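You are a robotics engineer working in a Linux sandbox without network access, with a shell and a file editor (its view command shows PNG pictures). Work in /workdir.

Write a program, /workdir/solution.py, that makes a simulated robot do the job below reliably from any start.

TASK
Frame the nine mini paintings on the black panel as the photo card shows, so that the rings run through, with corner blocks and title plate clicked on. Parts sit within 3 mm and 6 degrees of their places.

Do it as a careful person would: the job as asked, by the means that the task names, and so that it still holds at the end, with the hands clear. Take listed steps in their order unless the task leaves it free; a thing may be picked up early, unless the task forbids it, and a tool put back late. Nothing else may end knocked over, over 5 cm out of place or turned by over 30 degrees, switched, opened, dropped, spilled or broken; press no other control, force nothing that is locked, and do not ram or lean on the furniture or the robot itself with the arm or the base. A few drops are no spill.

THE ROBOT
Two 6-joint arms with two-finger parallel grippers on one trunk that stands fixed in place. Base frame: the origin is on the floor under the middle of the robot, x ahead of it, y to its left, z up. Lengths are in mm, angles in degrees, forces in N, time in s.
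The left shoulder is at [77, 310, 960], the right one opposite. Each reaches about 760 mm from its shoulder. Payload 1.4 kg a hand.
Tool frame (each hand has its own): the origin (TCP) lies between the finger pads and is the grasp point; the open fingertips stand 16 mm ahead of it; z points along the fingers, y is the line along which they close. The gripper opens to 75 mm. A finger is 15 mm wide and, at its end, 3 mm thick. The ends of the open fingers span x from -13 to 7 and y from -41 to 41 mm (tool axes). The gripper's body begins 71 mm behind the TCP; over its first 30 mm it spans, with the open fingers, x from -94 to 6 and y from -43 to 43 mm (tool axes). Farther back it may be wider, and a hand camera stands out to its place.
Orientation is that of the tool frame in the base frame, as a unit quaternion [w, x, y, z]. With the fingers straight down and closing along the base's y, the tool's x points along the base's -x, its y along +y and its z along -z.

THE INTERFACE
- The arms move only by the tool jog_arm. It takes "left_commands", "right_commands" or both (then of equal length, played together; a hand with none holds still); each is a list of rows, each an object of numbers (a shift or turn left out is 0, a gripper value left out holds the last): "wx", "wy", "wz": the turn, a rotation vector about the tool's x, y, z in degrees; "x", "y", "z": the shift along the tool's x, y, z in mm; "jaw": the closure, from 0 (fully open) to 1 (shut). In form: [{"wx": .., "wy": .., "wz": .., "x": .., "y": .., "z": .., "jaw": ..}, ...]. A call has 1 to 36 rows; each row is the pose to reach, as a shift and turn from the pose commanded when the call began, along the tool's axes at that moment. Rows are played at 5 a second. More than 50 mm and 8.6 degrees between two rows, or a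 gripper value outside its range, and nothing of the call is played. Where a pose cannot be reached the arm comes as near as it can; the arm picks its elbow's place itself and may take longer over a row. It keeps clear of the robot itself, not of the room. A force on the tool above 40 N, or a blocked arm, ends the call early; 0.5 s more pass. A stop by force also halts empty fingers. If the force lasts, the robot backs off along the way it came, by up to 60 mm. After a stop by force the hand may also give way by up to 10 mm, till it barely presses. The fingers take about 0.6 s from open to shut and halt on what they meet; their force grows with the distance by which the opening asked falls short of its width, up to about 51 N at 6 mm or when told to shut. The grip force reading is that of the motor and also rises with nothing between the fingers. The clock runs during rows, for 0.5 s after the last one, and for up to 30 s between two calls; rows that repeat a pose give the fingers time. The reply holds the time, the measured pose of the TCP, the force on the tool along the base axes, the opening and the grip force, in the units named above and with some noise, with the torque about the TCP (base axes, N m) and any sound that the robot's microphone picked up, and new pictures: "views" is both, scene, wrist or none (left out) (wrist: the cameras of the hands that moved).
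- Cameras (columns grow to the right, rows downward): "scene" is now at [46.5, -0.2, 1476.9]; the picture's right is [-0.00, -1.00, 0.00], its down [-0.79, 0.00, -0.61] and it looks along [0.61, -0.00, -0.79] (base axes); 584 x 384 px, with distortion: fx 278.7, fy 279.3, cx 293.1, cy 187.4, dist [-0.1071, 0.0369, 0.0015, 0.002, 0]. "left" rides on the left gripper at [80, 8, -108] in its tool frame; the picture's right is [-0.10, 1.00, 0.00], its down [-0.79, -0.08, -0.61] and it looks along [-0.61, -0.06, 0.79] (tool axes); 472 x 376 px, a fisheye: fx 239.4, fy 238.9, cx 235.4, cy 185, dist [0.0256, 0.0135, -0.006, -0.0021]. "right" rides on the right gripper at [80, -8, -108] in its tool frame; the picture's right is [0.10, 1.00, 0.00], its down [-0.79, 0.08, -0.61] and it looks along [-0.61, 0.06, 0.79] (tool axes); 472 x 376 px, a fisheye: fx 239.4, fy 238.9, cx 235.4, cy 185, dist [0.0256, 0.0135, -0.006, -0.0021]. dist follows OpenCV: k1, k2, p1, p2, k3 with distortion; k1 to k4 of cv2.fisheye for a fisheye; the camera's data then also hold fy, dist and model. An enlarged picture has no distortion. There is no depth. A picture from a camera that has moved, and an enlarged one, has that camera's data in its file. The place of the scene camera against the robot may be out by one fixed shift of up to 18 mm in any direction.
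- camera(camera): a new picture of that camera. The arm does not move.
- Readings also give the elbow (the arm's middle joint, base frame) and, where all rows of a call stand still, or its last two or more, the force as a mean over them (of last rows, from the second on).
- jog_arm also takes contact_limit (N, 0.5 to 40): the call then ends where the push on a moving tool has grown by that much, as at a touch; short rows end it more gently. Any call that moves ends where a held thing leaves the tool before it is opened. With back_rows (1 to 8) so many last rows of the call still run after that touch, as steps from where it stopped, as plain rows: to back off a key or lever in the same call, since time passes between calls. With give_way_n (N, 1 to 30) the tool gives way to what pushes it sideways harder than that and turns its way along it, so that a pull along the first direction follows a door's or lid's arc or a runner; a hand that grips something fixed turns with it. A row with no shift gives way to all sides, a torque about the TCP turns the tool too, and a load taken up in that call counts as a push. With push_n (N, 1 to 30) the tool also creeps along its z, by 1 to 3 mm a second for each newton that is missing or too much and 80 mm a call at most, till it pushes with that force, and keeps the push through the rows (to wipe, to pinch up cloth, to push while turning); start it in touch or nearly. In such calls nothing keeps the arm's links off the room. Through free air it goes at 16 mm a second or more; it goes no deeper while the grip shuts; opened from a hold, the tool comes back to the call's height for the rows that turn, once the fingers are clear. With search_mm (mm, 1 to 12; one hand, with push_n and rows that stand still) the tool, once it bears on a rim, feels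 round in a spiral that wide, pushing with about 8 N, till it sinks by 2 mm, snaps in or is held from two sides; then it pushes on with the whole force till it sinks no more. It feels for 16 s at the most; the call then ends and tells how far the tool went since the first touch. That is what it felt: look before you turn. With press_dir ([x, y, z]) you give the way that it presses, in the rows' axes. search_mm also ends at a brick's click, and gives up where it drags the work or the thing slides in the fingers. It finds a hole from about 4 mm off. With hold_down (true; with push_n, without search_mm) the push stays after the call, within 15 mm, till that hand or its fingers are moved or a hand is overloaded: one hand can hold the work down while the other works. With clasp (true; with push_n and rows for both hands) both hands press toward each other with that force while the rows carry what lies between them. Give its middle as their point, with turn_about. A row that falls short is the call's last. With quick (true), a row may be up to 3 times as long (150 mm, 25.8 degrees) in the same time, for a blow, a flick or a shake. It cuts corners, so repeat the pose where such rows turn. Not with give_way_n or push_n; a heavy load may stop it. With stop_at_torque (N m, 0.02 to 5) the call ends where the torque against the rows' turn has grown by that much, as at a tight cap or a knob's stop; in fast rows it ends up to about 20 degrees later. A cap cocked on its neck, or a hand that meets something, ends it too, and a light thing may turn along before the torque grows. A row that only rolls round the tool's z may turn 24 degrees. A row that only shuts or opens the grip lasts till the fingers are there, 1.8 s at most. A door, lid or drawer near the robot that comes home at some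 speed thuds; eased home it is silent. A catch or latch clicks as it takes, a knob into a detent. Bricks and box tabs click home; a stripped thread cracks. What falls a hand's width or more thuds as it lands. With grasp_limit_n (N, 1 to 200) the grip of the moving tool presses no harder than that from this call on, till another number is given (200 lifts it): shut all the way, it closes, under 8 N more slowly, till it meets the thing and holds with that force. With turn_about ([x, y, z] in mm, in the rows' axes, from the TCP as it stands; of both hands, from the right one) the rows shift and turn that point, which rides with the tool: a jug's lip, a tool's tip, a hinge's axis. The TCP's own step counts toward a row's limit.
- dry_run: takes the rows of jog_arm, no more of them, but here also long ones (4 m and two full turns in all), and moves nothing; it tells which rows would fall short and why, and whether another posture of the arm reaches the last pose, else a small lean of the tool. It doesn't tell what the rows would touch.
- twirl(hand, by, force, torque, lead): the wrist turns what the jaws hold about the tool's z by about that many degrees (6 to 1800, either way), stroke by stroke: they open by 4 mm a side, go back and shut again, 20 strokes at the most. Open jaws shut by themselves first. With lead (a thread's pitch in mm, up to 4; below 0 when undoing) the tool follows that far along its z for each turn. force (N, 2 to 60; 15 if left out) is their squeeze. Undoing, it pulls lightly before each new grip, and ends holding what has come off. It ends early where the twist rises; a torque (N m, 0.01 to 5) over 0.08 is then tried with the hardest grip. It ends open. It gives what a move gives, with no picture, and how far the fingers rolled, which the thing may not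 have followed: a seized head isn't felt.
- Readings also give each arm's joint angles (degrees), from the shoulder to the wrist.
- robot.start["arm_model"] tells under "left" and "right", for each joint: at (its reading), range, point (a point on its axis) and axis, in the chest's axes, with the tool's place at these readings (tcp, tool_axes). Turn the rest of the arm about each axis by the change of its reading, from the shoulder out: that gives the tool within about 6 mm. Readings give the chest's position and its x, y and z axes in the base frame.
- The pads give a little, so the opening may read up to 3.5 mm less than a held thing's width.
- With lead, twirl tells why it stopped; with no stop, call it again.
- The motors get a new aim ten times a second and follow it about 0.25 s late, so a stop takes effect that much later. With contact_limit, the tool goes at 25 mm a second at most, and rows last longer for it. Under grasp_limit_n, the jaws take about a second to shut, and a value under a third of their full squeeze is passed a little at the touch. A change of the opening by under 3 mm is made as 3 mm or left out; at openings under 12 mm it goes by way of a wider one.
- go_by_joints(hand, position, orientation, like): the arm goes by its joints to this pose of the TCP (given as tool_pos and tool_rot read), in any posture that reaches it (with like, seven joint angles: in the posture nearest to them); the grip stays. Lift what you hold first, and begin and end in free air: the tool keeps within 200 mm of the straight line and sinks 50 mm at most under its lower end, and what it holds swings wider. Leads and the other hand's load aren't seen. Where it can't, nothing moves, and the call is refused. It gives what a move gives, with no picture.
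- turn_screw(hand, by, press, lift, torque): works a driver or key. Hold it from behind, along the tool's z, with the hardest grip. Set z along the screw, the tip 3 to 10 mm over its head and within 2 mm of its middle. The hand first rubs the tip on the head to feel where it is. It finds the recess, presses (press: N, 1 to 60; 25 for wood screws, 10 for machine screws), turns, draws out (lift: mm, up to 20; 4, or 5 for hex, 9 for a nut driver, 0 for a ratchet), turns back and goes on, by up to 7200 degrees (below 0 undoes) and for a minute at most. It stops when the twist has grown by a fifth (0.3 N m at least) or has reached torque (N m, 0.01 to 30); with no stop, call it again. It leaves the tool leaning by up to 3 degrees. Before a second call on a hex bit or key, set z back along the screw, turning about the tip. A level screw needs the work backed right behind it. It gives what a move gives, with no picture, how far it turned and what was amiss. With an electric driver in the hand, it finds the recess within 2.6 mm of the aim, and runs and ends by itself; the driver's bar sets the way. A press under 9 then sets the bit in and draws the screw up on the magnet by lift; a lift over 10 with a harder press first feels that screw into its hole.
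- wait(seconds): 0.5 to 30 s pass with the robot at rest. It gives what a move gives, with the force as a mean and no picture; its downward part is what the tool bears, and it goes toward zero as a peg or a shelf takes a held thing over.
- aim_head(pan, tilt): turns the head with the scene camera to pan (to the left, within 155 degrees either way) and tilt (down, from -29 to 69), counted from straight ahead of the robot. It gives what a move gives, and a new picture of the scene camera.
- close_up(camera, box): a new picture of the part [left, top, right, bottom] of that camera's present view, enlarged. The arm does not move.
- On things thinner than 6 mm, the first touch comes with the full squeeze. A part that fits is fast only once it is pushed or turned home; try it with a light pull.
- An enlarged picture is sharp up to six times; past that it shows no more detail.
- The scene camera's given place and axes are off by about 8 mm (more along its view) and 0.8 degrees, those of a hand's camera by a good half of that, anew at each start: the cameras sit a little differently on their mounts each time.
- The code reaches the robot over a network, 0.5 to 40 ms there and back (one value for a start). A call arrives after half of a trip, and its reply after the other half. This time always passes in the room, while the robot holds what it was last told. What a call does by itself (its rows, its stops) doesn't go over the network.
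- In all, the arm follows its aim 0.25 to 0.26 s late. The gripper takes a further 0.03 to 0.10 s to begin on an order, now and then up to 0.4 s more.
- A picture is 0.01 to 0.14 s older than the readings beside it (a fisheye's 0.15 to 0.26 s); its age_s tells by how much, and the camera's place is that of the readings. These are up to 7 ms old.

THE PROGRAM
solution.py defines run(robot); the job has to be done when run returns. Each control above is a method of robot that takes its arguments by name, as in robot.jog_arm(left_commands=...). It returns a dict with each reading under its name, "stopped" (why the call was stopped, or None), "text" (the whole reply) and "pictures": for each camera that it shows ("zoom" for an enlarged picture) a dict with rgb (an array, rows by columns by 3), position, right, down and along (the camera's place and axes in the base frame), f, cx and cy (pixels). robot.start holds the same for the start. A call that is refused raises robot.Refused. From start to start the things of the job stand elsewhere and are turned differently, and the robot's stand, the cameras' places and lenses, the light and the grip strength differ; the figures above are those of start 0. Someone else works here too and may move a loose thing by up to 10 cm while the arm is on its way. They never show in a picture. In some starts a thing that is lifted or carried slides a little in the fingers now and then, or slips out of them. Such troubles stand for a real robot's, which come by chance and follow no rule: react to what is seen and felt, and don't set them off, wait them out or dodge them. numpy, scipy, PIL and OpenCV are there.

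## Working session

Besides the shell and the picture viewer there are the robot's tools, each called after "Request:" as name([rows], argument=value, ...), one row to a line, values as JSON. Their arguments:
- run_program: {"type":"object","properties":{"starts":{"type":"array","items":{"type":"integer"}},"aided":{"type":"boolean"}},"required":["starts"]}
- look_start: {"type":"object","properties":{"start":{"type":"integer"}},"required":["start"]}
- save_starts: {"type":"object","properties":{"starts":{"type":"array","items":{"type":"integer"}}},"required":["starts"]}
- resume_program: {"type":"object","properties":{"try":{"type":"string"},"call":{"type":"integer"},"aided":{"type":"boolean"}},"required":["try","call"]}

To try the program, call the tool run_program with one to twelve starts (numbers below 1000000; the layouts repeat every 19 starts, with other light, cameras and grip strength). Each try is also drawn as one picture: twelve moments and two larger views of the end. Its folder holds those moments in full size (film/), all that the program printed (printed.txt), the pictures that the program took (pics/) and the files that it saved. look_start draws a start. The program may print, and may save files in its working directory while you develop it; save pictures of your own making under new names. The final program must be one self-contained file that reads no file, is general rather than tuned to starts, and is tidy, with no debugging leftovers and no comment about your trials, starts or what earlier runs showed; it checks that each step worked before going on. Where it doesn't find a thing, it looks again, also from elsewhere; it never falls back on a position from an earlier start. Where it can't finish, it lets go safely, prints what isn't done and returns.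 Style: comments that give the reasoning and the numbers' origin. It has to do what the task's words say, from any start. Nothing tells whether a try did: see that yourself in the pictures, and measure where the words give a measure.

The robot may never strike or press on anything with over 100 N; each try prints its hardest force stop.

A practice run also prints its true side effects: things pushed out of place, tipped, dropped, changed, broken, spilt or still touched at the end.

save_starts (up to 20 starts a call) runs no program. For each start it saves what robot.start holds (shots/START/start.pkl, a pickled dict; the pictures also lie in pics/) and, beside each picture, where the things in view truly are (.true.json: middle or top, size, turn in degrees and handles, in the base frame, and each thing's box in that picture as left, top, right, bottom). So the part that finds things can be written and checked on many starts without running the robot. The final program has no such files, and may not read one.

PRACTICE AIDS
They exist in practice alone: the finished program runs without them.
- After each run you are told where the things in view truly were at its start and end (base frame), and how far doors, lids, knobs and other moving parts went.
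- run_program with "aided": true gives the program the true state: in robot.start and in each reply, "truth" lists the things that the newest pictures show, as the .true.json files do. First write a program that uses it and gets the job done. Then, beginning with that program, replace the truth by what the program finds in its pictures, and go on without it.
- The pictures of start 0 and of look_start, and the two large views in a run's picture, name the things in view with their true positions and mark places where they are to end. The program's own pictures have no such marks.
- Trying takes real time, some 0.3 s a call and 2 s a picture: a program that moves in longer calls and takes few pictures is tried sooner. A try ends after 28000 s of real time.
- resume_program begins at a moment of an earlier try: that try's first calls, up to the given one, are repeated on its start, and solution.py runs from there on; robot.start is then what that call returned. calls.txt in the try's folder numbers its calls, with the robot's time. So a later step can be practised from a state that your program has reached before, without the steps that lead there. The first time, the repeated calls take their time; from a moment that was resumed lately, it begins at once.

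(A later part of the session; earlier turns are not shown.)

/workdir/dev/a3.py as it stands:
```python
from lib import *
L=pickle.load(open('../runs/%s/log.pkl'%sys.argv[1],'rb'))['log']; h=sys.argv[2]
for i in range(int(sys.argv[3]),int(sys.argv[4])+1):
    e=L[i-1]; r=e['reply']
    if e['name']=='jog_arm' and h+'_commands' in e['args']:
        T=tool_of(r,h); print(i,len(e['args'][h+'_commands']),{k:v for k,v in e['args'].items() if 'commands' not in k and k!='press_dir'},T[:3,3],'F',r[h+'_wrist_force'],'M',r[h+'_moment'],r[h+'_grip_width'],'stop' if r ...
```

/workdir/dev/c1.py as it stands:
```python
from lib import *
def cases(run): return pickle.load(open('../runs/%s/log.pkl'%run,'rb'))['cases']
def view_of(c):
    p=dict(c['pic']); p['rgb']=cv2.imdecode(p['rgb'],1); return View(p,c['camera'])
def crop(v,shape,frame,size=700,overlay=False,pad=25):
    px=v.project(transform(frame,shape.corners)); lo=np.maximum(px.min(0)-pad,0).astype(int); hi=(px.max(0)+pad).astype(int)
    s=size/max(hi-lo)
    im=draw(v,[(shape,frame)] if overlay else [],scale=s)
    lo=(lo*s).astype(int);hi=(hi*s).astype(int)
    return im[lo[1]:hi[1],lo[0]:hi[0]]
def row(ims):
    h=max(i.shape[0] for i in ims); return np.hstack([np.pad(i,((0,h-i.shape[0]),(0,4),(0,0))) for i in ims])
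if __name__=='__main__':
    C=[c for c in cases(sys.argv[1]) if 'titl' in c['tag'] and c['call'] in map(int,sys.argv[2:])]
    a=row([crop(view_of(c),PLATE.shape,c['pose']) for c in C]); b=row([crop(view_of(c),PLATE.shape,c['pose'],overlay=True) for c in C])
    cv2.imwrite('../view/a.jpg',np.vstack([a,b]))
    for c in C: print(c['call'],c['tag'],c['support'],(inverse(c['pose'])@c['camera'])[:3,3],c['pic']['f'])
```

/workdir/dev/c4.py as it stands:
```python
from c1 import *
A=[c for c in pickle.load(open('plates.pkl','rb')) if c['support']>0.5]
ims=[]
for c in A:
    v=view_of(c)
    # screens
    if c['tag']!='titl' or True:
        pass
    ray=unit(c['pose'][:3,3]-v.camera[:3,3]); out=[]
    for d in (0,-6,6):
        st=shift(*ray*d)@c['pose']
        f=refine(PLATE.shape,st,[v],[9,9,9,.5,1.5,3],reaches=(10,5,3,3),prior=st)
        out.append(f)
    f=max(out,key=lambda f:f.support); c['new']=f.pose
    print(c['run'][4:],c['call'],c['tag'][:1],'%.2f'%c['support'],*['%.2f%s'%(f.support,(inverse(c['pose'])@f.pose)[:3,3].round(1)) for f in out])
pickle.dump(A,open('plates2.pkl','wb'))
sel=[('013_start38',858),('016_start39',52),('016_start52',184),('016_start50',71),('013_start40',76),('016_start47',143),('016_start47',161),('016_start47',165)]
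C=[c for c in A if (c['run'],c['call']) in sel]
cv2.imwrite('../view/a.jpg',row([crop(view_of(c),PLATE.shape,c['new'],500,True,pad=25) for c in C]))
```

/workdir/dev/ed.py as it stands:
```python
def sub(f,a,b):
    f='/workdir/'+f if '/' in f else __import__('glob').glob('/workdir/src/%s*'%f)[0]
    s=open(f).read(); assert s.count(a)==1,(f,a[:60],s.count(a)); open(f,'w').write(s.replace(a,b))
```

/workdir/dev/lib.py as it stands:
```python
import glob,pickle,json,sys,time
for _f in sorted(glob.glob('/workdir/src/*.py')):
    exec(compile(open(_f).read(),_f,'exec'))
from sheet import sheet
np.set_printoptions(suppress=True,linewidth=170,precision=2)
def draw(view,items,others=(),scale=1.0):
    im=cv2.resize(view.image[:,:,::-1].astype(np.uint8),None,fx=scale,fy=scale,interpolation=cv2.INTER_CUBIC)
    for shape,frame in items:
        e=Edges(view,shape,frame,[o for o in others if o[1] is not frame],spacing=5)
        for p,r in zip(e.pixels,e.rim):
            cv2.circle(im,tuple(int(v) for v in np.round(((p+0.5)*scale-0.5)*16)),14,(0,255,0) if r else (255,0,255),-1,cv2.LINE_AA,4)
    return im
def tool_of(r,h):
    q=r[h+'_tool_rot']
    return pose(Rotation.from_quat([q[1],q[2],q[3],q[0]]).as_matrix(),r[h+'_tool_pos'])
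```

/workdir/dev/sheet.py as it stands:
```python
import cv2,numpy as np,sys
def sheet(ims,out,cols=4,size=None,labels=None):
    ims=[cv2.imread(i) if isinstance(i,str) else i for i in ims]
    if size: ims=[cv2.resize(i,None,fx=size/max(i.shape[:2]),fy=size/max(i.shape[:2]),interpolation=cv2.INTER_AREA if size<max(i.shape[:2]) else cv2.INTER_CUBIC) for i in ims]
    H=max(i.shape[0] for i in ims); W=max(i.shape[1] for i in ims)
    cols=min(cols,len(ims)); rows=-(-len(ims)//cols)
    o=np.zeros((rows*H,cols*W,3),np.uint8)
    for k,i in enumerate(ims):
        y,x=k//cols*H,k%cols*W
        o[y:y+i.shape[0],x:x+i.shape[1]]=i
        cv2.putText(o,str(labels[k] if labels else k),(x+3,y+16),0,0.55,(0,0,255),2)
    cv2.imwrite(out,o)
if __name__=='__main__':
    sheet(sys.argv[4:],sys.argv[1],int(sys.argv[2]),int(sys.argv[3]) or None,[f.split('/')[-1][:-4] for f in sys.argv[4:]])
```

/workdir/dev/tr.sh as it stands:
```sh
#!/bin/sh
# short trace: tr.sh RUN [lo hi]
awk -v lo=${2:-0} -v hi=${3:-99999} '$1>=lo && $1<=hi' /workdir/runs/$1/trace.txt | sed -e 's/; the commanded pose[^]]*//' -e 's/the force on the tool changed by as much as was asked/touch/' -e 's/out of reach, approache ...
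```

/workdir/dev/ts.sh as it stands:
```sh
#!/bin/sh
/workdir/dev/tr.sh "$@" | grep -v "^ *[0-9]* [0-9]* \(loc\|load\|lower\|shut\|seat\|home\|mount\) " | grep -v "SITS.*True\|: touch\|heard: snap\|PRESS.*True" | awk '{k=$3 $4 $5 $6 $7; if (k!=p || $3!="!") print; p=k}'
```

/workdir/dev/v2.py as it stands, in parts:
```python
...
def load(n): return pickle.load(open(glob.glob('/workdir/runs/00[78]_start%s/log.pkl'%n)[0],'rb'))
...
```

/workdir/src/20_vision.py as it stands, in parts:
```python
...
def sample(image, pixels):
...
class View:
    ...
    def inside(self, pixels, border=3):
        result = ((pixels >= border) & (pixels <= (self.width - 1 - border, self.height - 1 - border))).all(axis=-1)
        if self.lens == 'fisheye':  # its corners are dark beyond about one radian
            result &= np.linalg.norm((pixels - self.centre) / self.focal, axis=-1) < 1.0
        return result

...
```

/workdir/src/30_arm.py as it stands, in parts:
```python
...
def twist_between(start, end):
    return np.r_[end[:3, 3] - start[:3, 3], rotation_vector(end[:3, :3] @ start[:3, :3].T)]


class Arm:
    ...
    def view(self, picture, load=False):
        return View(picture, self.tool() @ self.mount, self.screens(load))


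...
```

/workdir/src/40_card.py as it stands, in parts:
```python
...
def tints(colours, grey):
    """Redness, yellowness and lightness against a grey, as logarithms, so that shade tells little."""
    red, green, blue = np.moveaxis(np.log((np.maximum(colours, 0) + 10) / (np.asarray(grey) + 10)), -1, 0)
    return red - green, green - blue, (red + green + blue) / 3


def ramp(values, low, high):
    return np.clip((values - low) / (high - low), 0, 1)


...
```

View /workdir/view/a.jpg

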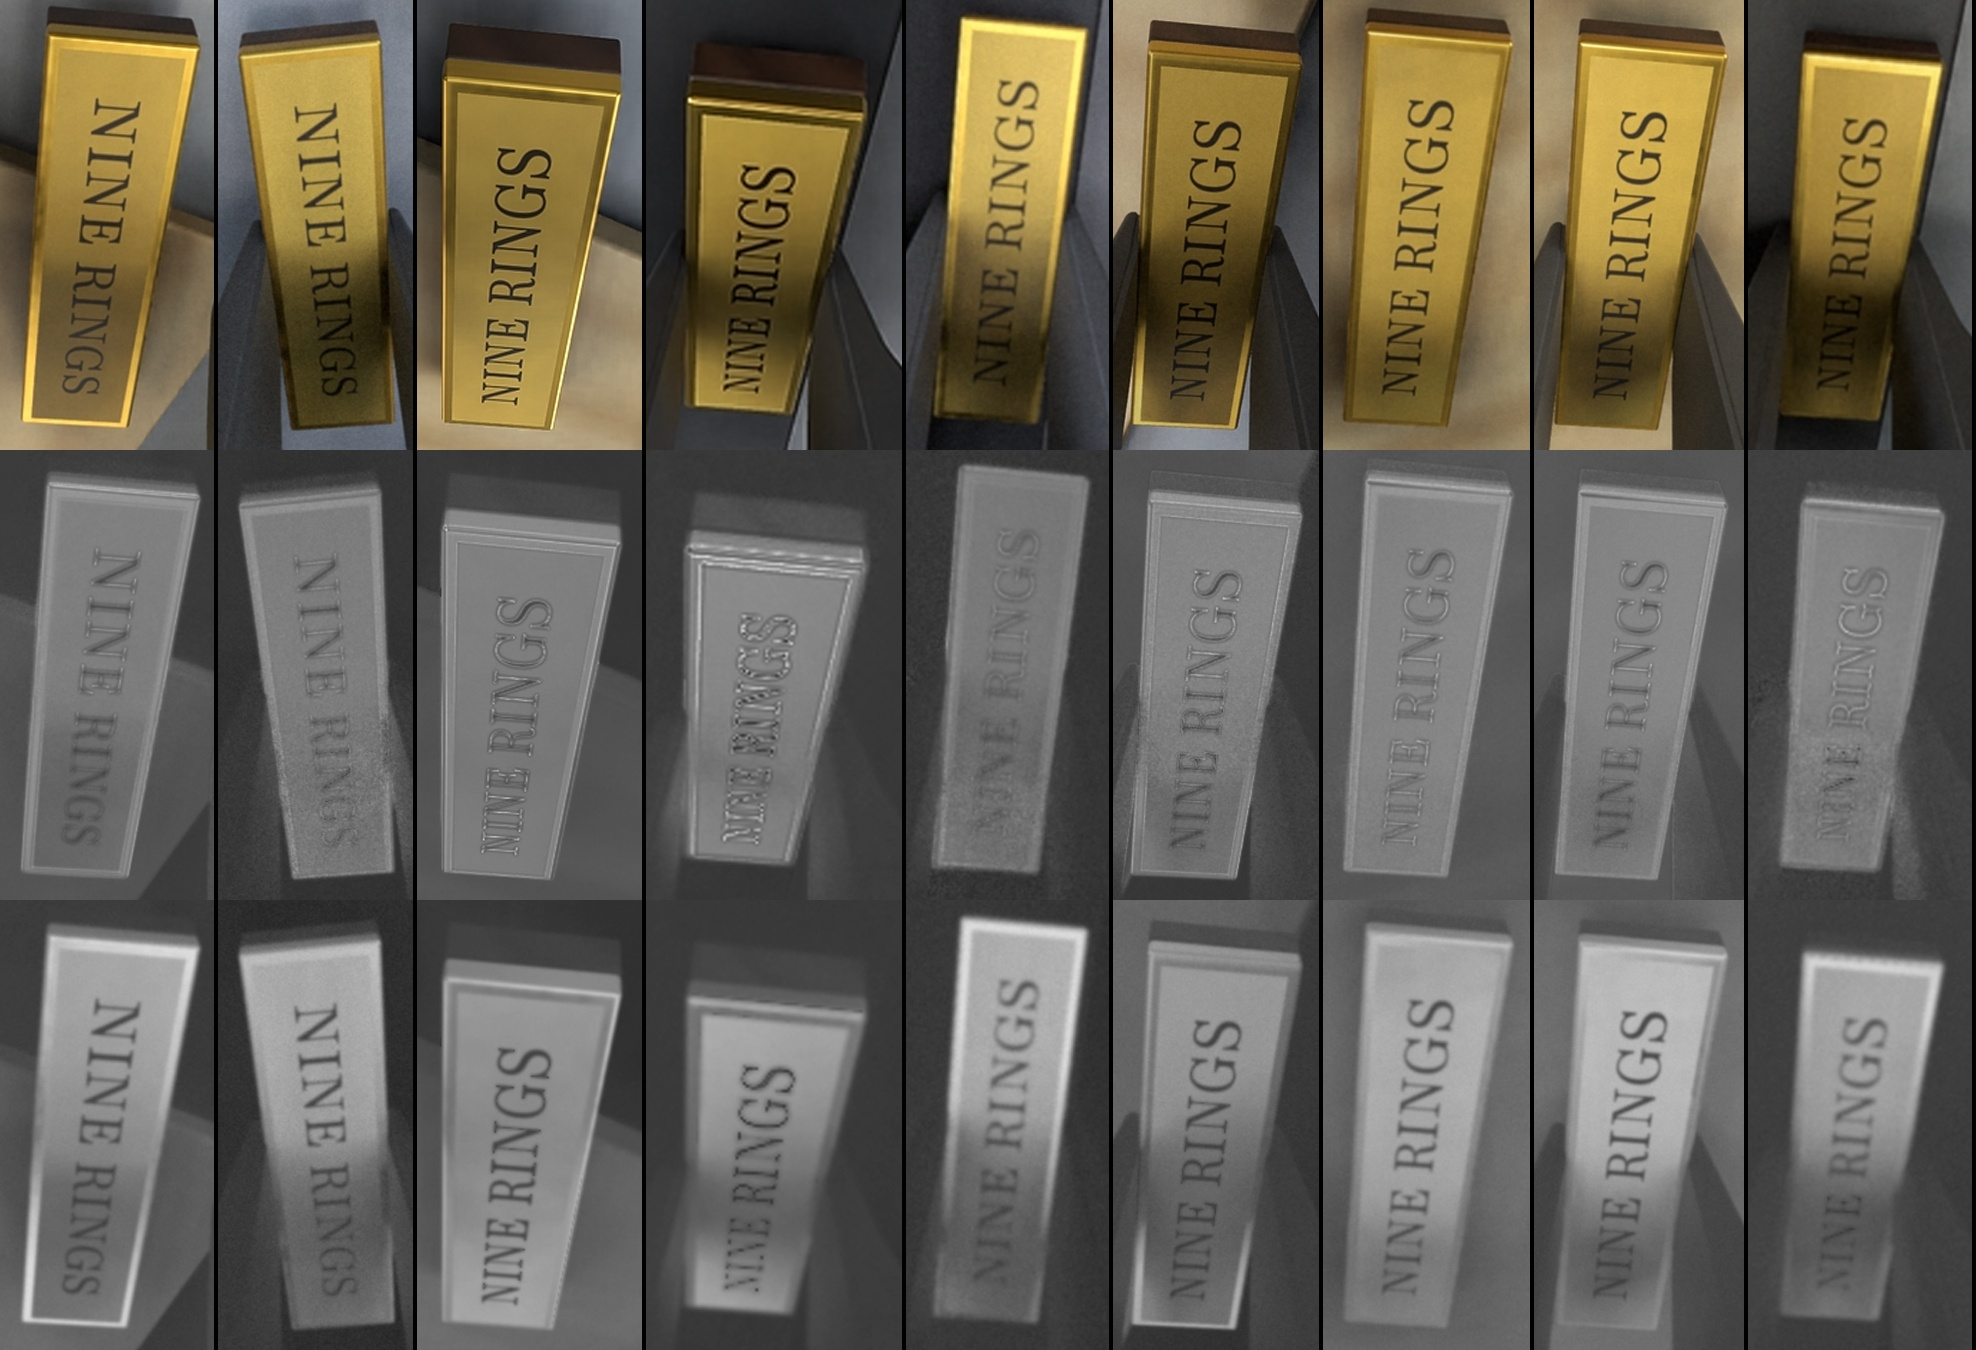

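```bash
cd /workdir/dev; cat > e2.py <<'E'
from ed import sub
sub('10','''    count. `hue` is a mix of red, green and blue of which it has more than all around it.
''','''    count. The edges of a `yellow` thing count only where yellow ends.
''')
sub('10','''lengthwise=1.0, hue=None):
        self.solids, self.hue = solids, hue
''','''lengthwise=1.0, yellow=False):
        self.solids, self.yellow = solids, yellow
''')
sub('20','''self.hue, self.pixels = shape.hue, view''','''self.yellow, self.pixels = shape.yellow, view''')
sub('20','''    def steps(self, reach):
        """Colour steps across the edges: their offsets in pixels and their clearness, 0 to 1."""
        offsets = np.arange(-reach - 2, reach + 3)
        line = self.pixels[:, None] + offsets[None, :, None] * self.normals[:, None]
        strips = np.stack([line + k * self.tangents[:, None] for k in (-2, -1, 0, 1, 2)])
        colours = sample(self.view.image, strips).mean(axis=0)
        drops = colours[:, :-2] - colours[:, 2:]
        change = np.linalg.norm(drops, axis=2) if self.hue is None else np.maximum(drops @ self.hue, 0)
        before, here, after = change[:, :-2], change[:, 1:-1], change[:, 2:]
        peak = (here > before) & (here >= after) & self.view.inside(line[:, 2:-2], 1)
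''','''    def across(self, offsets):
        return self.pixels[:, None] + offsets[None, :, None] * self.normals[:, None]

    def colours(self, offsets):
        line = self.across(offsets)
        return sample(self.view.image, np.stack([line + k * self.tangents[:, None] for k in range(-2, 3)])).mean(axis=0)

    def steps(self, reach):
        """Colour steps across the edges: their offsets in pixels and their clearness, 0 to 1."""
        offsets, colours = np.arange(-reach, reach + 1), self.colours(np.arange(-reach - 2, reach + 3))
        change = np.linalg.norm(colours[:, 2:] - colours[:, :-2], axis=2)
        before, here, after = change[:, :-2], change[:, 1:-1], change[:, 2:]
        peak = (here > before) & (here >= after) & self.view.inside(self.across(offsets), 1)
''')
sub('20','''        return offsets[2:-2] + np.clip''','''        if self.yellow:  # hue is blurred over some 3 pixels
            clear *= ramp(tints(self.colours(offsets - 3), self.colours(offsets + 3))[1], 0.05, 0.3)
        return offsets + np.clip''')
sub('15','hue=(0, 0.6, -0.6)','yellow=True')
sub('15','so only the brass counts, where its yellow ends.','so only that outline counts.')
E
python3 e2.py; sed -i "s/sel=\[.*/sel=[('013_start38',858),('016_start39',52),('016_start39',72),('016_start52',202),('016_start52',218),('016_start50',71),('013_start40',76),('016_start47',161)]/" c4.py; python3 c4.py
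```

```text
start38 852 t 0.78 0.89[ 1.7  0.2 -3.7] 0.88[ 1.5  0.3 -3.3] 0.89[ 1.7  0.2 -3.7]
start38 855 t 0.80 0.89[-2.3 -0.4  1.4] 0.88[-2.4 -0.3  1.6] 0.78[-0.8 -0.2  0.5]
start38 858 t 0.81 0.76[-1.  -0.1  0.5] 0.90[-2.6 -0.3  1.2] 0.76[-1.2 -0.2  0.6]
start38 861 t 0.83 0.77[-0.6 -0.  -0.2] 0.90[-2.  -0.2  0.5] 0.76[-0.5  0.  -0.3]
start38 866 h 0.73 0.89[-1.3  0.  -0.1] 0.87[-2.2 -0.   0.3] 0.72[-0.5  0.  -0.4]
start38 869 h 0.72 0.86[-1.3 -0.  -0. ] 0.86[-2.6  0.1  0.8] 0.71[-0.6  0.  -0.3]
start38 875 t 0.77 0.85[-0.6 -0.  -1.7] 0.83[ 0.3  0.1 -0.2] 0.83[-2.7 -0.7 -5. ]
start38 878 t 0.83 0.90[-0.1  0.  -0.9] 0.90[-0.1  0.  -1. ] 0.80[-1.7 -0.5 -3.2]
start38 883 h 0.83 0.88[-0.2 -0.3 -1.1] 0.88[-0.2 -0.3 -1.1] 0.77[-2.3 -0.4 -3. ]
start38 887 h 0.72 0.79[-0.  -0.2 -1.1] 0.79[ 0.7 -0.2  0.1] 0.79[-0.1 -0.2 -1.1]
start38 890 h 0.69 0.84[-0.2 -0.3 -1.3] 0.84[-0.1 -0.3 -1.3] 0.84[-0.2 -0.3 -1.4]
start38 893 h 0.73 0.85[-0.2 -0.3 -1.3] 0.85[-0.1 -0.3 -1.3] 0.84[-0.2 -0.3 -1.3]
start38 896 h 0.70 0.82[-0.1 -0.3 -1.2] 0.83[-0.1 -0.3 -1.3] 0.83[-0.2 -0.3 -1.4]
start38 899 h 0.69 0.84[-0.3 -0.4 -1.6] 0.84[-0.3 -0.4 -1.5] 0.84[-0.4 -0.4 -1.7]
start38 903 i 0.79 0.89[ 0.1  0.  -0.7] 0.89[ 0.2  0.  -0.6] 0.89[ 0.1  0.  -0.7]
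start40 68 t 0.76 0.84[ 0.6 -0.1 -1.9] 0.83[ 0.6 -0.1 -1.9] 0.78[ 2.4  0.1 -5.2]
start40 71 t 0.76 0.83[-0.8 -0.1  0.1] 0.84[-0.9 -0.   0.3] 0.80[-0.2 -0.3 -2.1]
start40 76 h 0.78 0.82[-0.1 -0.1 -0.6] 0.82[-0.1 -0.1 -0.6] 0.85[ 0.7 -0.1 -1.9]
start40 79 h 0.67 0.78[ 0.4 -0.  -1.7] 0.72[-1.  -0.2  0.7] 0.77[ 1.7 -0.  -2.4]
start40 82 h 0.65 0.80[ 1.7 -0.1 -2.3] 0.81[ 0.3 -0.1 -1.6] 0.81[ 0.3 -0.1 -1.7]
start40 85 h 0.68 0.79[ 1.6 -0.1 -2.3] 0.80[ 0.1 -0.1 -1.4] 0.79[ 1.7 -0.1 -2.4]
start40 89 i 0.76 0.92[ 1.5 -0.1 -2.3] 0.92[ 1.5 -0.1 -2.3] 0.92[ 1.5 -0.1 -2.4]
start39 34 t 0.83 0.95[ 0.3 -0.1 -0.4] 0.95[ 0.3 -0.1 -0.4] 0.85[-1.7  0.3 -3.4]
start39 37 t 0.81 0.89[ 0.6 -0.2  0.8] 0.89[ 0.6 -0.2  0.8] 0.85[-1.1  0.4 -2.5]
start39 49 t 0.87 0.95[ 0.1 -0.  -0.6] 0.95[ 0.1 -0.  -0.6] 0.93[-1.6 -0.  -3. ]
start39 52 t 0.82 0.94[ 1.  -0.1  0.6] 0.95[ 1.  -0.1  0.7] 0.91[ 0.4  0.  -0.3]
start39 57 h 0.77 0.87[-0.2 -0.2 -1.1] 0.84[-0.  -0.2 -1. ] 0.64[-0.3 -0.2 -1.1]
start39 60 h 0.61 0.85[ 1.7  0.1 -0. ] 0.79[ 1.1  0.2 -0.1] 0.87[-2.3  0.2 -0.9]
start39 63 h 0.73 0.82[1.  0.1 0.4] 0.88[1.8 0.1 0.6] 0.86[0.6 0.2 0.1]
start39 66 h 0.71 0.86[1.6 0.1 0.5] 0.86[1.7 0.1 0.6] 0.85[0.8 0.1 0.2]
start39 69 h 0.70 0.85[ 1.   0.2 -0. ] 0.84[ 1.   0.2 -0. ] 0.83[0.5 0.2 0. ]
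start39 72 h 0.75 0.88[0.8 0.1 0.3] 0.89[1.6 0.1 0.5] 0.88[0.7 0.1 0.2]
start39 76 i 0.78 0.94[-0.3 -0.2 -0.8] 0.95[ 0.6 -0.1 -0.3] 0.94[-0.4 -0.2 -0.8]
start47 137 t 0.83 0.87[ 0.1  0.  -0.3] 0.89[0.7 0.1 0.5] 0.88[ 0.1  0.  -0.3]
start47 140 t 0.79 0.87[0.1 0.2 1.1] 0.87[0.1 0.2 1.2] 0.88[-0.5  0.1  0.5]
start47 143 t 0.80 0.89[0.1 0.1 1.1] 0.89[0.1 0.1 1.1] 0.82[-0.3  0.1 -1.1]
start47 148 h 0.74 0.89[1.6 0.  1.1] 0.89[1.6 0.  1. ] 0.75[ 0.1  0.1 -0.5]
start47 152 h 0.73 0.86[2.2 0.1 1.8] 0.85[2.2 0.1 1.8] 0.78[2.1 0.1 1.7]
start47 155 h 0.70 0.88[2.5 0.1 0.9] 0.88[2.5 0.1 1. ] 0.88[2.5 0.1 0.9]
start47 158 h 0.73 0.86[2.3 0.1 2.4] 0.87[2.5 0.1 1.1] 0.78[2.2 0.1 2.1]
start47 161 h 0.72 0.84[2.4 0.1 2.6] 0.84[2.5 0.1 2.7] 0.86[2.6 0.  1.1]
start47 165 i 0.78 0.93[2.8 0.5 3.8] 0.93[2.8 0.5 3.8] 0.92[2.8 0.5 3.8]
start50 60 t 0.84 0.83[ 0.4  0.2 -0.2] 0.83[ 0.5  0.2 -0.2] 0.83[ 0.4  0.2 -0.2]
start50 63 t 0.77 0.82[0.6 0.4 0.1] 0.81[0.6 0.4 0.1] 0.82[ 0.5  0.4 -0. ]
start50 66 t 0.77 0.85[ 0.4  0.3 -0.1] 0.84[ 0.5  0.3 -0. ] 0.85[ 0.4  0.3 -0.2]
start50 71 h 0.81 0.77[-1.   0.2 -2.1] 0.80[ 0.4  0.3 -0.1] 0.80[-2.   0.  -3.4]
start50 74 h 0.69 0.78[-0.   0.4 -0.9] 0.78[0.8 0.3 0.2] 0.78[ 0.6  0.3 -0.1]
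start50 77 h 0.64 0.80[-0.7  0.2 -1.9] 0.76[0.9 0.1 0.2] 0.80[-0.7  0.2 -2. ]
start50 80 h 0.71 0.81[-0.9  0.2 -2.1] 0.81[-0.9  0.2 -2.1] 0.81[-0.9  0.2 -2.1]
start50 84 i 0.76 0.85[ 0.  -0.  -0.8] 0.85[ 0.1 -0.  -0.8] 0.85[ 0.  -0.  -0.9]
start52 181 t 0.83 0.90[ 0.3  0.  -0.8] 0.89[ 0.6  0.  -0.6] 0.90[ 0.3  0.1 -0.8]
start52 184 t 0.80 0.88[ 0.3  0.  -0.5] 0.88[ 0.2  0.  -0.5] 0.87[ 0.3  0.  -0.6]
start52 189 h 0.75 0.72[ 1.4  0.2 -1.2] 0.72[-0.1 -0.1 -0.5] 0.73[ 3.   0.4 -2. ]
start52 192 h 0.73 0.71[ 3.   0.5 -1.8] 0.71[ 1.3  0.2 -1. ] 0.71[ 3.   0.5 -1.8]
start52 199 t 0.77 0.88[ 0.2  0.1 -0.4] 0.88[ 0.3  0.1 -0.4] 0.88[ 0.2  0.1 -0.5]
start52 202 t 0.73 0.69[-0.1 -0.1 -0.7] 0.88[3.3 0.5 2.9] 0.69[ 0.1 -0.  -0.6]
start52 208 h 0.83 0.88[-0.1 -0.1 -0.9] 0.88[-0.1 -0.1 -0.9] 0.74[-1.6 -0.2 -1.5]
start52 211 h 0.72 0.80[-0.4  0.  -1.7] 0.80[-0.4  0.  -1.7] 0.80[-0.5  0.  -1.8]
start52 214 h 0.71 0.79[-0.2 -0.1 -1.4] 0.75[ 1.1 -0.1  0.8] 0.79[-0.2 -0.1 -1.4]
start52 218 h 0.73 0.78[-0.4 -0.1 -1.8] 0.78[-0.4 -0.1 -1.7] 0.78[-0.5 -0.1 -1.8]
start52 222 i 0.74 0.70[-1.  -0.1 -1.9] 0.72[-0.8 -0.  -1.6] 0.70[-1.2 -0.1 -2.1]
```

View /workdir/view/a.jpg

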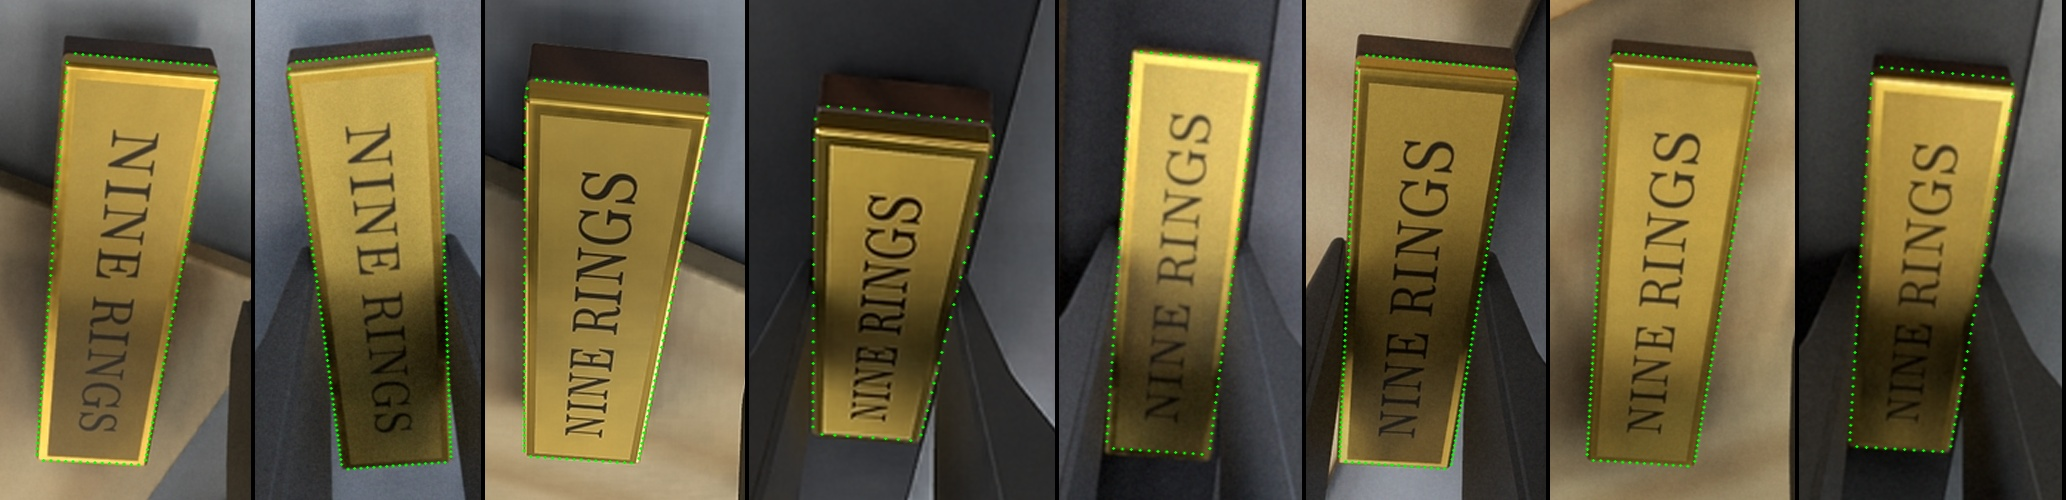

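```bash
cd /workdir/dev; cat > a7.py <<'E'
from lib import *
for run in sys.argv[1:]:
    L=pickle.load(open('../runs/%s/log.pkl'%run,'rb'))['log']
    tr=open('../runs/%s/trace.txt'%run).read().split('\n')
    for i,e in enumerate(L):
        if e['name']=='jog_arm' and e['args'].get('search_mm'):
            h='left' if 'left_commands' in e['args'] else 'right'
            p=next(L[j] for j in range(i-1,0,-1) if h+'_tool_pos' in L[j]['reply'])
            a,b=tool_of(p['reply'],h),tool_of(e['reply'],h)
            what=[l for l in tr if 'STEP' in l and int(l.split()[0])<=i][-1]
            s=[l.split('seat')[1] for l in tr if '  seat' in l and abs(int(l.split()[0])-i-1)<=2]
            print(run[4:],i+1,what.split()[3],what.split('lean')[1].split()[0],twist_between(a,b).round(1),'t%.1f'%(e['reply']['clock']-p['reply']['clock']),[x.split('zmax')[1] for x in s],[l[:110] for l in e['reply']['text'].split('\n') if not l.startswith(('clock','left_','right_','left j','right j','chest','head'))])
E
python3 a7.py 013_start38 013_start40 016_start39 016_start47 016_start50 016_start52 | cut -c1-260
```

```text
start38 239 corner 20 [ 1.4 -0.8  0.7  1.3  0.8  0. ] t17.0 [' 10.0', ' 10.8'] ['the right tool went since the first touch: [1.0, 0.1, 0.6]']
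start38 259 corner 20 [ 0.8 -1.3 -0.4  1.3  0.6  0.7] t17.2 [' 10.3', ' 10.8'] ['the right tool went since the first touch: [0.8, -0.3, 0.2]']
start38 273 corner 20 [ 1.1 -1.1  0.2  0.9  1.3  0.8] t17.4 [' 10.2', ' 10.5'] ['the right tool went since the first touch: [0.8, -0.4, 0.3]']
start38 304 corner 20 [-0.3 -1.5 -1.9  2.1 -0.6 -1.1] t17.3 [' 10.9', ' 10.1'] ['the right tool went since the first touch: [-0.1, -1.1, -0.8]']
start38 321 corner 20 [-0.9  0.7 -0.9  1.1 -0.4 -0.6] t17.0 [' 10.7', ' 10.4'] ['the right tool went since the first touch: [-0.2, -0.2, -0.5]']
start38 344 corner 20 [ 0.6  0.  -0.8  1.   1.8  0.4] t17.2 [' 10.7', ' 10.6'] ['the right tool went since the first touch: [0.5, -0.1, -0.5]']
start38 528 painting 30 [-4.6 -3.8 -2.1 -0.7 -3.5  0.3] t17.3 [' 8.4', ' 8.2'] ['the left tool went since the first touch: [-0.6, -0.5, -1.3]']
start38 618 corner -40 [-2.3 -4.5 -4.1  4.1 -1.7  0.2] t17.4 [' 10.5', ' 9.4'] ['the right tool went since the first touch: [-2.6, -0.2, -2.4]']
start38 640 corner -40 [-0.8 -5.9 -4.7  6.2 -0.   0.6] t17.6 [' 10.5', ' 10.6'] ['the right tool went since the first touch: [-2.4, -2.9, -2.4]']
start38 662 corner -40 [ 1.5 -3.6 -4.3  5.3  2.1 -0.2] t17.2 [' 10.5', ' 10.9'] ['the right tool went since the first touch: [0.5, -0.5, -2.3]']
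start38 690 corner -40 [-7.6  6.9 -1.9 -4.7 -4.3 -4.3] t17.0 [' 10.8', ' 13.3'] ['the right tool went since the first touch: [-5.4, 4.4, -1.6]']
start38 713 corner -40 [-7.1  1.9 -2.3  0.6 -4.6 -2.3] t16.8 [' 12.1', ' 11.8'] ['the right tool went since the first touch: [-2.2, -0.1, -1.0]']
start38 735 corner -40 [ 0.1  1.2 -2.2 -1.6 -4.3 -0.6] t17.1 [' 12.4', ' 13.1'] ['the right tool went since the first touch: [0.9, 0.3, -1.0]']
start38 1088 corner -25 [-5.5  3.4 -3.7  1.3 -3.3  0.2] t17.2 [' 12.0', ' 6.2'] ['the right tool went since the first touch: [-3.3, 1.9, -1.6]']
start40 328 corner -10 [ 0.  -0.3 -1.8 -0.8 -0.2 -1.2] t17.6 [' 19.9', ' 19.1'] ["right hand out of reach, approached as far as the arm can: row 2 (row 2: the arm would meet the robot's body; ", 'the right tool went since the first touch: [-0.3, -0.1, -0.5]']
start40 350 corner -10 [ 0.1 -1.3 -0.7  0.6 -0.5  0.2] t17.3 [' 20.2', ' 20.0'] ["right hand out of reach, approached as far as the arm can: row 1, 2 (row 1: the arm would meet the robot's bod", 'the right tool went since the first touch: [0.0, -0.4, 0.0]']
start40 372 corner -10 [0. 0. 0. 0. 0. 0.] t12.7 [' 19.7', ' 19.8'] ["right hand out of reach, approached as far as the arm can: row 1, 2 (row 1: the arm would meet the robot's bod"]
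start40 407 corner -10 [0. 0. 0. 0. 0. 0.] t12.8 [' 38.7', ' 38.7'] ["right hand out of reach, approached as far as the arm can: row 1, 2 (row 1: the arm would meet the robot's bod"]
start40 429 corner -10 [ 0.   0.1 -0.1  0.   0.   0. ] t12.9 [' 39.0', ' 38.7'] ["right hand out of reach, approached as far as the arm can: row 1, 2 (row 1: the arm would meet the robot's bod"]
start40 451 corner -10 [0.1 0.  0.2 0.1 0.  0. ] t12.7 [' 35.2', ' 35.4'] ["right hand out of reach, approached as far as the arm can: row 1, 2 (row 1: the arm would meet the robot's bod"]
start40 579 corner 20 [-1.2 -2.1 -3.4  1.6 -0.9  0.8] t16.9 [' 9.8', ' 6.8'] ['the right tool went since the first touch: [-0.3, -1.7, -3.6]']
start40 672 corner 20 [-0.3 -0.8 -4.5 -0.   0.1 -0. ] t3.6 [' 10.9', ' 5.7'] ['the right tool went since the first touch: [-0.9, 0.0, -5.2]', 'stopped in row 2 (right hand): it sank and bears again, or is held from two sides; the commanded pose is now t']
start40 870 corner 0 [-0.4 -1.2 -3.6  0.2  0.8  0.6] t17.6 [' 10.7', ' 7.2'] ['the left tool went since the first touch: [0.1, 0.2, -0.3]']
start47 58 rail 0 [ 2.1 -1.3 -1.   0.1 -0.4  0.8] t17.0 [' 10.1', ' 9.4'] ['the right tool went since the first touch: [1.3, 0.8, -0.7]']
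start47 755 rail 0 [ 0.1  1.5 -1.8 -0.8  0.3  0.1] t17.1 [' 8.8', ' 8.4'] ['the right tool went since the first touch: [-0.1, 2.1, -0.8]']
start47 769 rail 0 [  1.1   1.4 -12.1   0.2   0.1   0.2] t19.1 [' 9.0', ' -3.0'] ['the right tool went since the first touch: [1.8, 0.2, -11.7]', 'stopped in row 2 (right hand): it sank and bears again, or is held from two sides; the commanded pose is now t']
start47 929 corner 20 [ 0.4 -0.6 -1.1  0.3  0.  -0.3] t17.2 [' 12.6', ' 12.6'] ['the right tool went since the first touch: [0.4, -0.1, 0.0]']
start47 942 corner 20 [ 0.   1.2 -2.3 -0.5 -0.2  0.8] t17.2 [' 13.9', ' 12.6'] ['the right tool went since the first touch: [0.4, 0.6, 0.0]']
start47 965 corner 20 [-0.7  2.5 -1.7 -0.8  0.1  0.3] t17.2 [' 12.9', ' 12.6'] ['the right tool went since the first touch: [0.5, 0.5, 0.0]']
start50 205 corner 25 [ 2.1 -1.2 -0.6  0.4  0.8 -0.2] t17.2 [' 10.7', ' 11.1'] ['the right tool went since the first touch: [0.2, 0.2, 0.1]']
start50 216 corner 25 [ 1.1 -0.1 -1.5 -0.4  0.7 -1. ] t17.3 [' 10.7', ' 10.6'] ['the right tool went since the first touch: [0.1, 0.6, 0.1]']
start50 227 corner 25 [ 2.3 -1.1 -1.2  0.7  0.8  0.5] t17.3 [' 10.7', ' 11.2'] ['the right tool went since the first touch: [0.3, 0.0, 0.1]']
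start50 656 corner 25 [-1.8 -0.4 -6.1  0.7 -1.2  0.1] t17.3 [' 10.5', ' 5.8'] ['the right tool went since the first touch: [-0.8, -0.6, -4.5]']
start52 720 painting 35 [ 1.   1.8 -8.  -0.1  0.8 -0.1] t17.3 [' 7.8', ' 3.2'] ['the left tool went since the first touch: [0.8, 0.6, -6.9]']
```

```bash
cd /workdir/dev; for r in 39 50 52; do echo == $r; W=130 ./ts.sh 016_start$r | grep -v "STEP\|home \|survey 18" ; done
```

```text
== 39
 39 53 TROUBLE the fingers came down on something
 190 225 holes -0.25
 305 357 SLIDE left [553.5 112.3 774.8] to [428.3 111.2 774.8]
 593 671 identify changed rail
 626 707 holes -0.11
 758 858 END
== 50
 11 7 holes -0.24
 11 7 holes -0.19
 11 7 holes -0.16
 11 7 holes -0.22
 11 7 identify changed title plate
 205 238 ! ['the right tool went since the first touch: [0.2, 0.2, 0.1]']
 230 289 TROUBLE the corner block does not go onto its seat
 279 346 SLIDE left [532.2 44.8 753.4] to [455.5 44.2 753.4]
 308 376 REVISIT rail 1
 458 548 TROUBLE the painting 1 is not where it was
 465 551 REVISIT rail 1
 537 656 ! ['left hand REACH: row 19 (row 19: the arm is stretched; short by 18.0 mm and 0.0 degrees)']
 656 822 ! ['the right tool went since the first touch: [-0.8, -0.6, -4.5]']
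 813 1003 END
== 52
 247 294 SLIDE right [550.5 -9.8 751.1] to [410. -8.6 751.1]
 276 328 REVISIT rail 1
 670 798 ! ["left hand REACH: row 17 (row 17: the arm can't take that pose from this posture; short by 13.0 mm and 0.0 degrees)"]
 672 799 TROUBLE the painting 1 is not where it was
 679 803 REVISIT rail 1
 683 813 ! ["left hand REACH: row 12 (row 12: the arm can't take that pose from this posture; short by 14.0 mm and 0.0 degrees)"]
 685 814 TROUBLE the painting 1 is not where it was
 693 824 ! ["left hand REACH: row 17 (row 17: the arm can't take that pose from this posture; short by 17.0 mm and 0.0 degrees)"]
 720 866 ! ['the left tool went since the first touch: [0.8, 0.6, -6.9]']
 733 876 END
```

```bash
cd /workdir/dev; W=130 ./tr.sh 016_start50 178 275 | grep -v "loc panel" | cut -d' ' -f2,4-; python3 a3.py 016_start50 right 195 232 | cut -c1-130; python3 sheet.py ../view/a.jpg 4 480 ../runs/016_start50/ov/01{8,9}*_{hold,}corn.jpg ../runs/016_start50/ov/020[0-4]_holdcorn.jpg ../runs/016_start50/ov/0204_panel.jpg
```

```text
180 loc corn s0.87 n153/1 arm [ 0.2 0.6 0.7 0.4 -0.1 0. ] thing [ 0.2 -0.9 -0.1 -0.2 0.1 0.4]
183 loc corn s0.89 n163/1 arm [-0. -0.1 0.3 0. 0. -0. ] thing [ 0. 0.4 -0.1 -0. -0. 0. ]
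184 lower short -3.7 F [-0.1 -1.1 1.2]
185 shut 34 33.4
188 load s0.90 n179/6 [-1.3 0. -1.1 0.1 -0.1 -0.1] w 33.4
191 load s0.80 n93/2 [ 0. -0. 0. 0. 0. -0.] w 33.4
191 seat [ 0.6 2.7 44.4 -0.3 0.6 -0.4] zmax 44.5
194 load s0.77 n73/2 [ 0. -0. 0. 0. 0. -0.] w 33.4
194 seat [ 3.4 3.3 11.5 0. 0.2 -0.1] zmax 11.5
197 load s0.67 n78/7 [ 0. -0. 0. 0. 0. -0.] w 33.4
197 seat [ 2.5 -0. 17.3 -0.3 -0. -0. ] zmax 17.4
200 load s0.70 n78/2 [ 0. -0. 0. 0. 0. -0.] w 33.4
200 seat [-0.3 -0.4 14.5 0. 0. -0.1] zmax 14.5
201 ! ["stopped in row 4 (right hand): touch]
202 ! ["stopped in row 2 (right hand): touch]
202 lower short 6.8 F [-0.8 -1. 0. ]
204 load s0.67 n75/7 [ 0. -0. 0. 0. 0. -0.] w 33.4
204 seat [ 0.2 -0.5 10.6 0.4 -0.2 -0.1] zmax 10.7
205 ! ['the right tool went since the first touch: [0.2, 0.2, 0.1]']
207 load s0.56 n70/7 [ 0. -0. 0. -0. 0. -0.] w 33.4
207 seat [ 0.6 -0.3 10.7 1.2 -0.8 -0.1] zmax 11.1
211 load s0.67 n75/7 [ 0. -0. 0. 0. 0. -0.] w 33.4
211 seat [-0.8 -0.6 11.6 -0.1 -0.2 0.1] zmax 11.6
212 ! ["stopped in row 3 (right hand): touch]
213 ! ["stopped in row 2 (right hand): touch]
213 lower short 6.9 F [1.1 0.4 1.4]
215 load s0.64 n75/7 [ 0. -0. 0. 0. 0. -0.] w 33.4
215 seat [-0.3 -0.3 10.6 -0. -0.5 -0. ] zmax 10.7
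216 ! ['the right tool went since the first touch: [0.1, 0.6, 0.1]']
218 load s0.62 n74/7 [ 0. -0. 0. -0. 0. -0.] w 33.4
218 seat [ 0.3 -0.3 10.5 0.7 -0.2 -0.9] zmax 10.6
222 load s0.65 n78/7 [ 0. -0. 0. 0. 0. -0.] w 33.4
222 seat [-0.7 -0.5 11. 0.2 0.1 0. ] zmax 11.1
223 ! ["stopped in row 3 (right hand): touch]
224 ! ["stopped in row 2 (right hand): touch]
224 lower short 6.7 F [-1.5 -0.7 0.5]
226 load s0.64 n76/7 [ 0. -0. 0. -0. 0. -0.] w 33.4
226 seat [-0.4 -0.3 10.7 0.3 -0.1 -0.1] zmax 10.7
227 ! ['the right tool went since the first touch: [0.3, 0.0, 0.1]']
229 load s0.61 n71/7 [ 0. -0. 0. 0. 0. -0.] w 33.4
229 seat [ 0.3 -0.2 10.8 1.2 -1. 0.6] zmax 11.2
230 TROUBLE the corner block does not go onto its seat
234 load s0.88 n181/2 [ 0. -0. 0. 0. 0. -0.] w 33.4
235 ! ["stopped in row 6 (right hand): touch]
236 ! ["stopped in row 1 (right hand): touch]
236 lower short 3.5 F [-0.1 -0.7 1.4]
245 survey 18 panel [532.3 44.4 753.4] -82.9 edge [306.9 42.2 741.8]
245 home ti0:0.85/0.2/0.5 co3:0.77/0.5/0.9 ra1:0.76/1.6/1.3 ra3:0.58/1.1/1.2 ra2:0.93/0.2/0.0
245 STEP corner block [ 434.6 -369.6 750.8] right cost 5.1 lean 30 seat 2 [-111. -111. 0.]
248 loc corn s0.90 n152/1 arm [ 0.3 2.3 -0.2 0.7 0. 0. ] thing [-0.1 -0.3 -0. -0.1 -0. 0. ]
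251 loc corn s0.92 n164/1 arm [ 0.1 -0.1 0. 0.1 -0. -0. ] thing [-0.1 0.1 -0. -0.1 0. 0.1]
252 lower short 1.0 F [-0.8 -0.5 1.1]
253 shut 34 33.4
256 load s0.88 n186/1 [-0.7 0.1 -0.3 0. -0. -0. ] w 33.4
259 load s0.76 n93/2 [ 0. -0. 0. 0. 0. -0.] w 33.4
259 seat [ 2.3 2.6 42.3 -1. 0.7 -0. ] zmax 42.6
262 load s0.66 n89/7 [ 0. -0. 0. 0. 0. -0.] w 33.4
262 seat [ 2. 4.2 15. 0.1 0.2 0.1] zmax 15.1
265 load s0.64 n86/7 [ 0. -0. 0. 0. 0. -0.] w 33.4
265 seat [ 0.4 -0.1 15.2 -0.1 0. -0.1] zmax 15.2
266 lower short 2.0 F [-0.3 -0.4 0.1]
268 load s0.68 n84/7 [ 0. -0. 0. 0. 0. -0.] w 33.4
268 seat [ 0.1 -0.3 5.8 -0.1 0.1 -0.1] zmax 5.8
272 SITS corner block True s0.57 n92/3 0.57[ 0.1 -0. 1.3 -0. 0.1 -0.3] 0.31[ 0.5 0.1 6.6 2.2 2.3 -1.5] 0.25[ 0. 0. 10.2 0.6 0
195 1 {} [401.9 135.7 804.3] F [-2.4, -1.3, 0.3] M [0.0, 0.0, -0.03] 33.4  
198 1 {} [402.7 133.1 801.3] F [-1.9, -1.8, 0.1] M [0.02, -0.02, 0.02] 33.4  
201 4 {'contact_limit': 8} [402.2 133.8 797.4] F [1.0, 0.7, 3.3] M [-0.09, -0.01, 0.01] 33.4 stop 
202 2 {'contact_limit': 8} [401.6 134.3 797.5] F [-0.8, -1.0, 0.0] M [0.0, 0.02, -0.02] 33.4 stop 
205 2 {'push_n': 6, 'search_mm': 3} [403.7 133.2 796.9] F [0.7, 0.9, 5.9] M [-0.03, -0.13, -0.04] 33.4  
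208 1 {} [403.9 132.1 799.5] F [-2.7, -1.2, -0.5] M [0.03, 0.01, -0.01] 33.4  
209 1 {} [403.5 132.6 798.4] F [-1.6, -1.5, 1.3] M [0.02, 0.05, 0.0] 33.4  
212 3 {'contact_limit': 8} [402.3 133.3 797.7] F [-0.2, 0.0, 1.1] M [-0.03, 0.01, 0.01] 33.4 stop 
213 2 {'contact_limit': 8} [401.8 133.7 797.6] F [1.1, 0.4, 1.4] M [-0.03, -0.03, -0.01] 33.4 stop 
216 2 {'push_n': 6, 'search_mm': 3} [402.9 133.6 796.1] F [-1.3, -1.6, 8.1] M [-0.01, -0.13, 0.07] 33.4  
219 1 {} [402.5 134.4 799.2] F [-2.1, -0.5, -0.6] M [0.02, -0.01, -0.01] 33.4  
220 1 {} [403.2 133.4 798.9] F [2.2, 2.4, -0.4] M [-0.03, 0.02, 0.0] 33.4  
223 3 {'contact_limit': 8} [401.9 134.  797.5] F [-0.9, -0.5, 0.5] M [0.03, -0.05, 0.01] 33.4 stop 
224 2 {'contact_limit': 8} [402.3 133.6 797.5] F [-1.5, -0.7, 0.5] M [-0.04, 0.01, -0.02] 33.4 stop 
227 2 {'push_n': 6, 'search_mm': 3} [404.6 132.5 796.3] F [-0.6, 0.2, 6.5] M [0.0, -0.09, -0.02] 33.4  
230 1 {} [404.9 131.8 800.1] F [-1.6, 0.7, -0.1] M [0.04, 0.0, -0.01] 33.4  
231 1 {} [404.8 131.8 799.8] F [-2.7, 0.1, -0.8] M [0.02, 0.0, -0.04] 33.4  
232 25 {} [ 420.5 -368.6  797.8] F [0.3, 0.1, 0.8] M [0.01, 0.01, 0.02] 33.4  [ WARN:0@0.013] global loadsave.cpp:275 findDecoder imread_('../runs/016_start50/ov/019*_corn.jpg'): can't open/read file: check file path/integrity
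Traceback (most recent call last):
  File "/workdir/dev/sheet.py", line 14, in <module>
    sheet(sys.argv[4:],sys.argv[1],int(sys.argv[2]),int(sys.argv[3]) or None,[f.split('/')[-1][:-4] for f in sys.argv[4:]])
    ~~~~~^^^^^^^^^^^^^^^^^^^^^^^^^^^^^^^^^^^^^^^^^^^^^^^^^^^^^^^^^^^^^^^^^^^^^^^^^^^^^^^^^^^^^^^^^^^^^^^^^^^^^^^^^^^^^^^^^^
  File "/workdir/dev/sheet.py", line 4, in sheet
    if size: ims=[cv2.resize(i,None,fx=size/max(i.shape[:2]),fy=size/max(i.shape[:2]),interpolation=cv2.INTER_AREA if size<max(i.shape[:2]) else cv2.INTER_CUBIC) for i in ims]
                                                ^^^^^^^
AttributeError: 'NoneType' object has no attribute 'shape'
```

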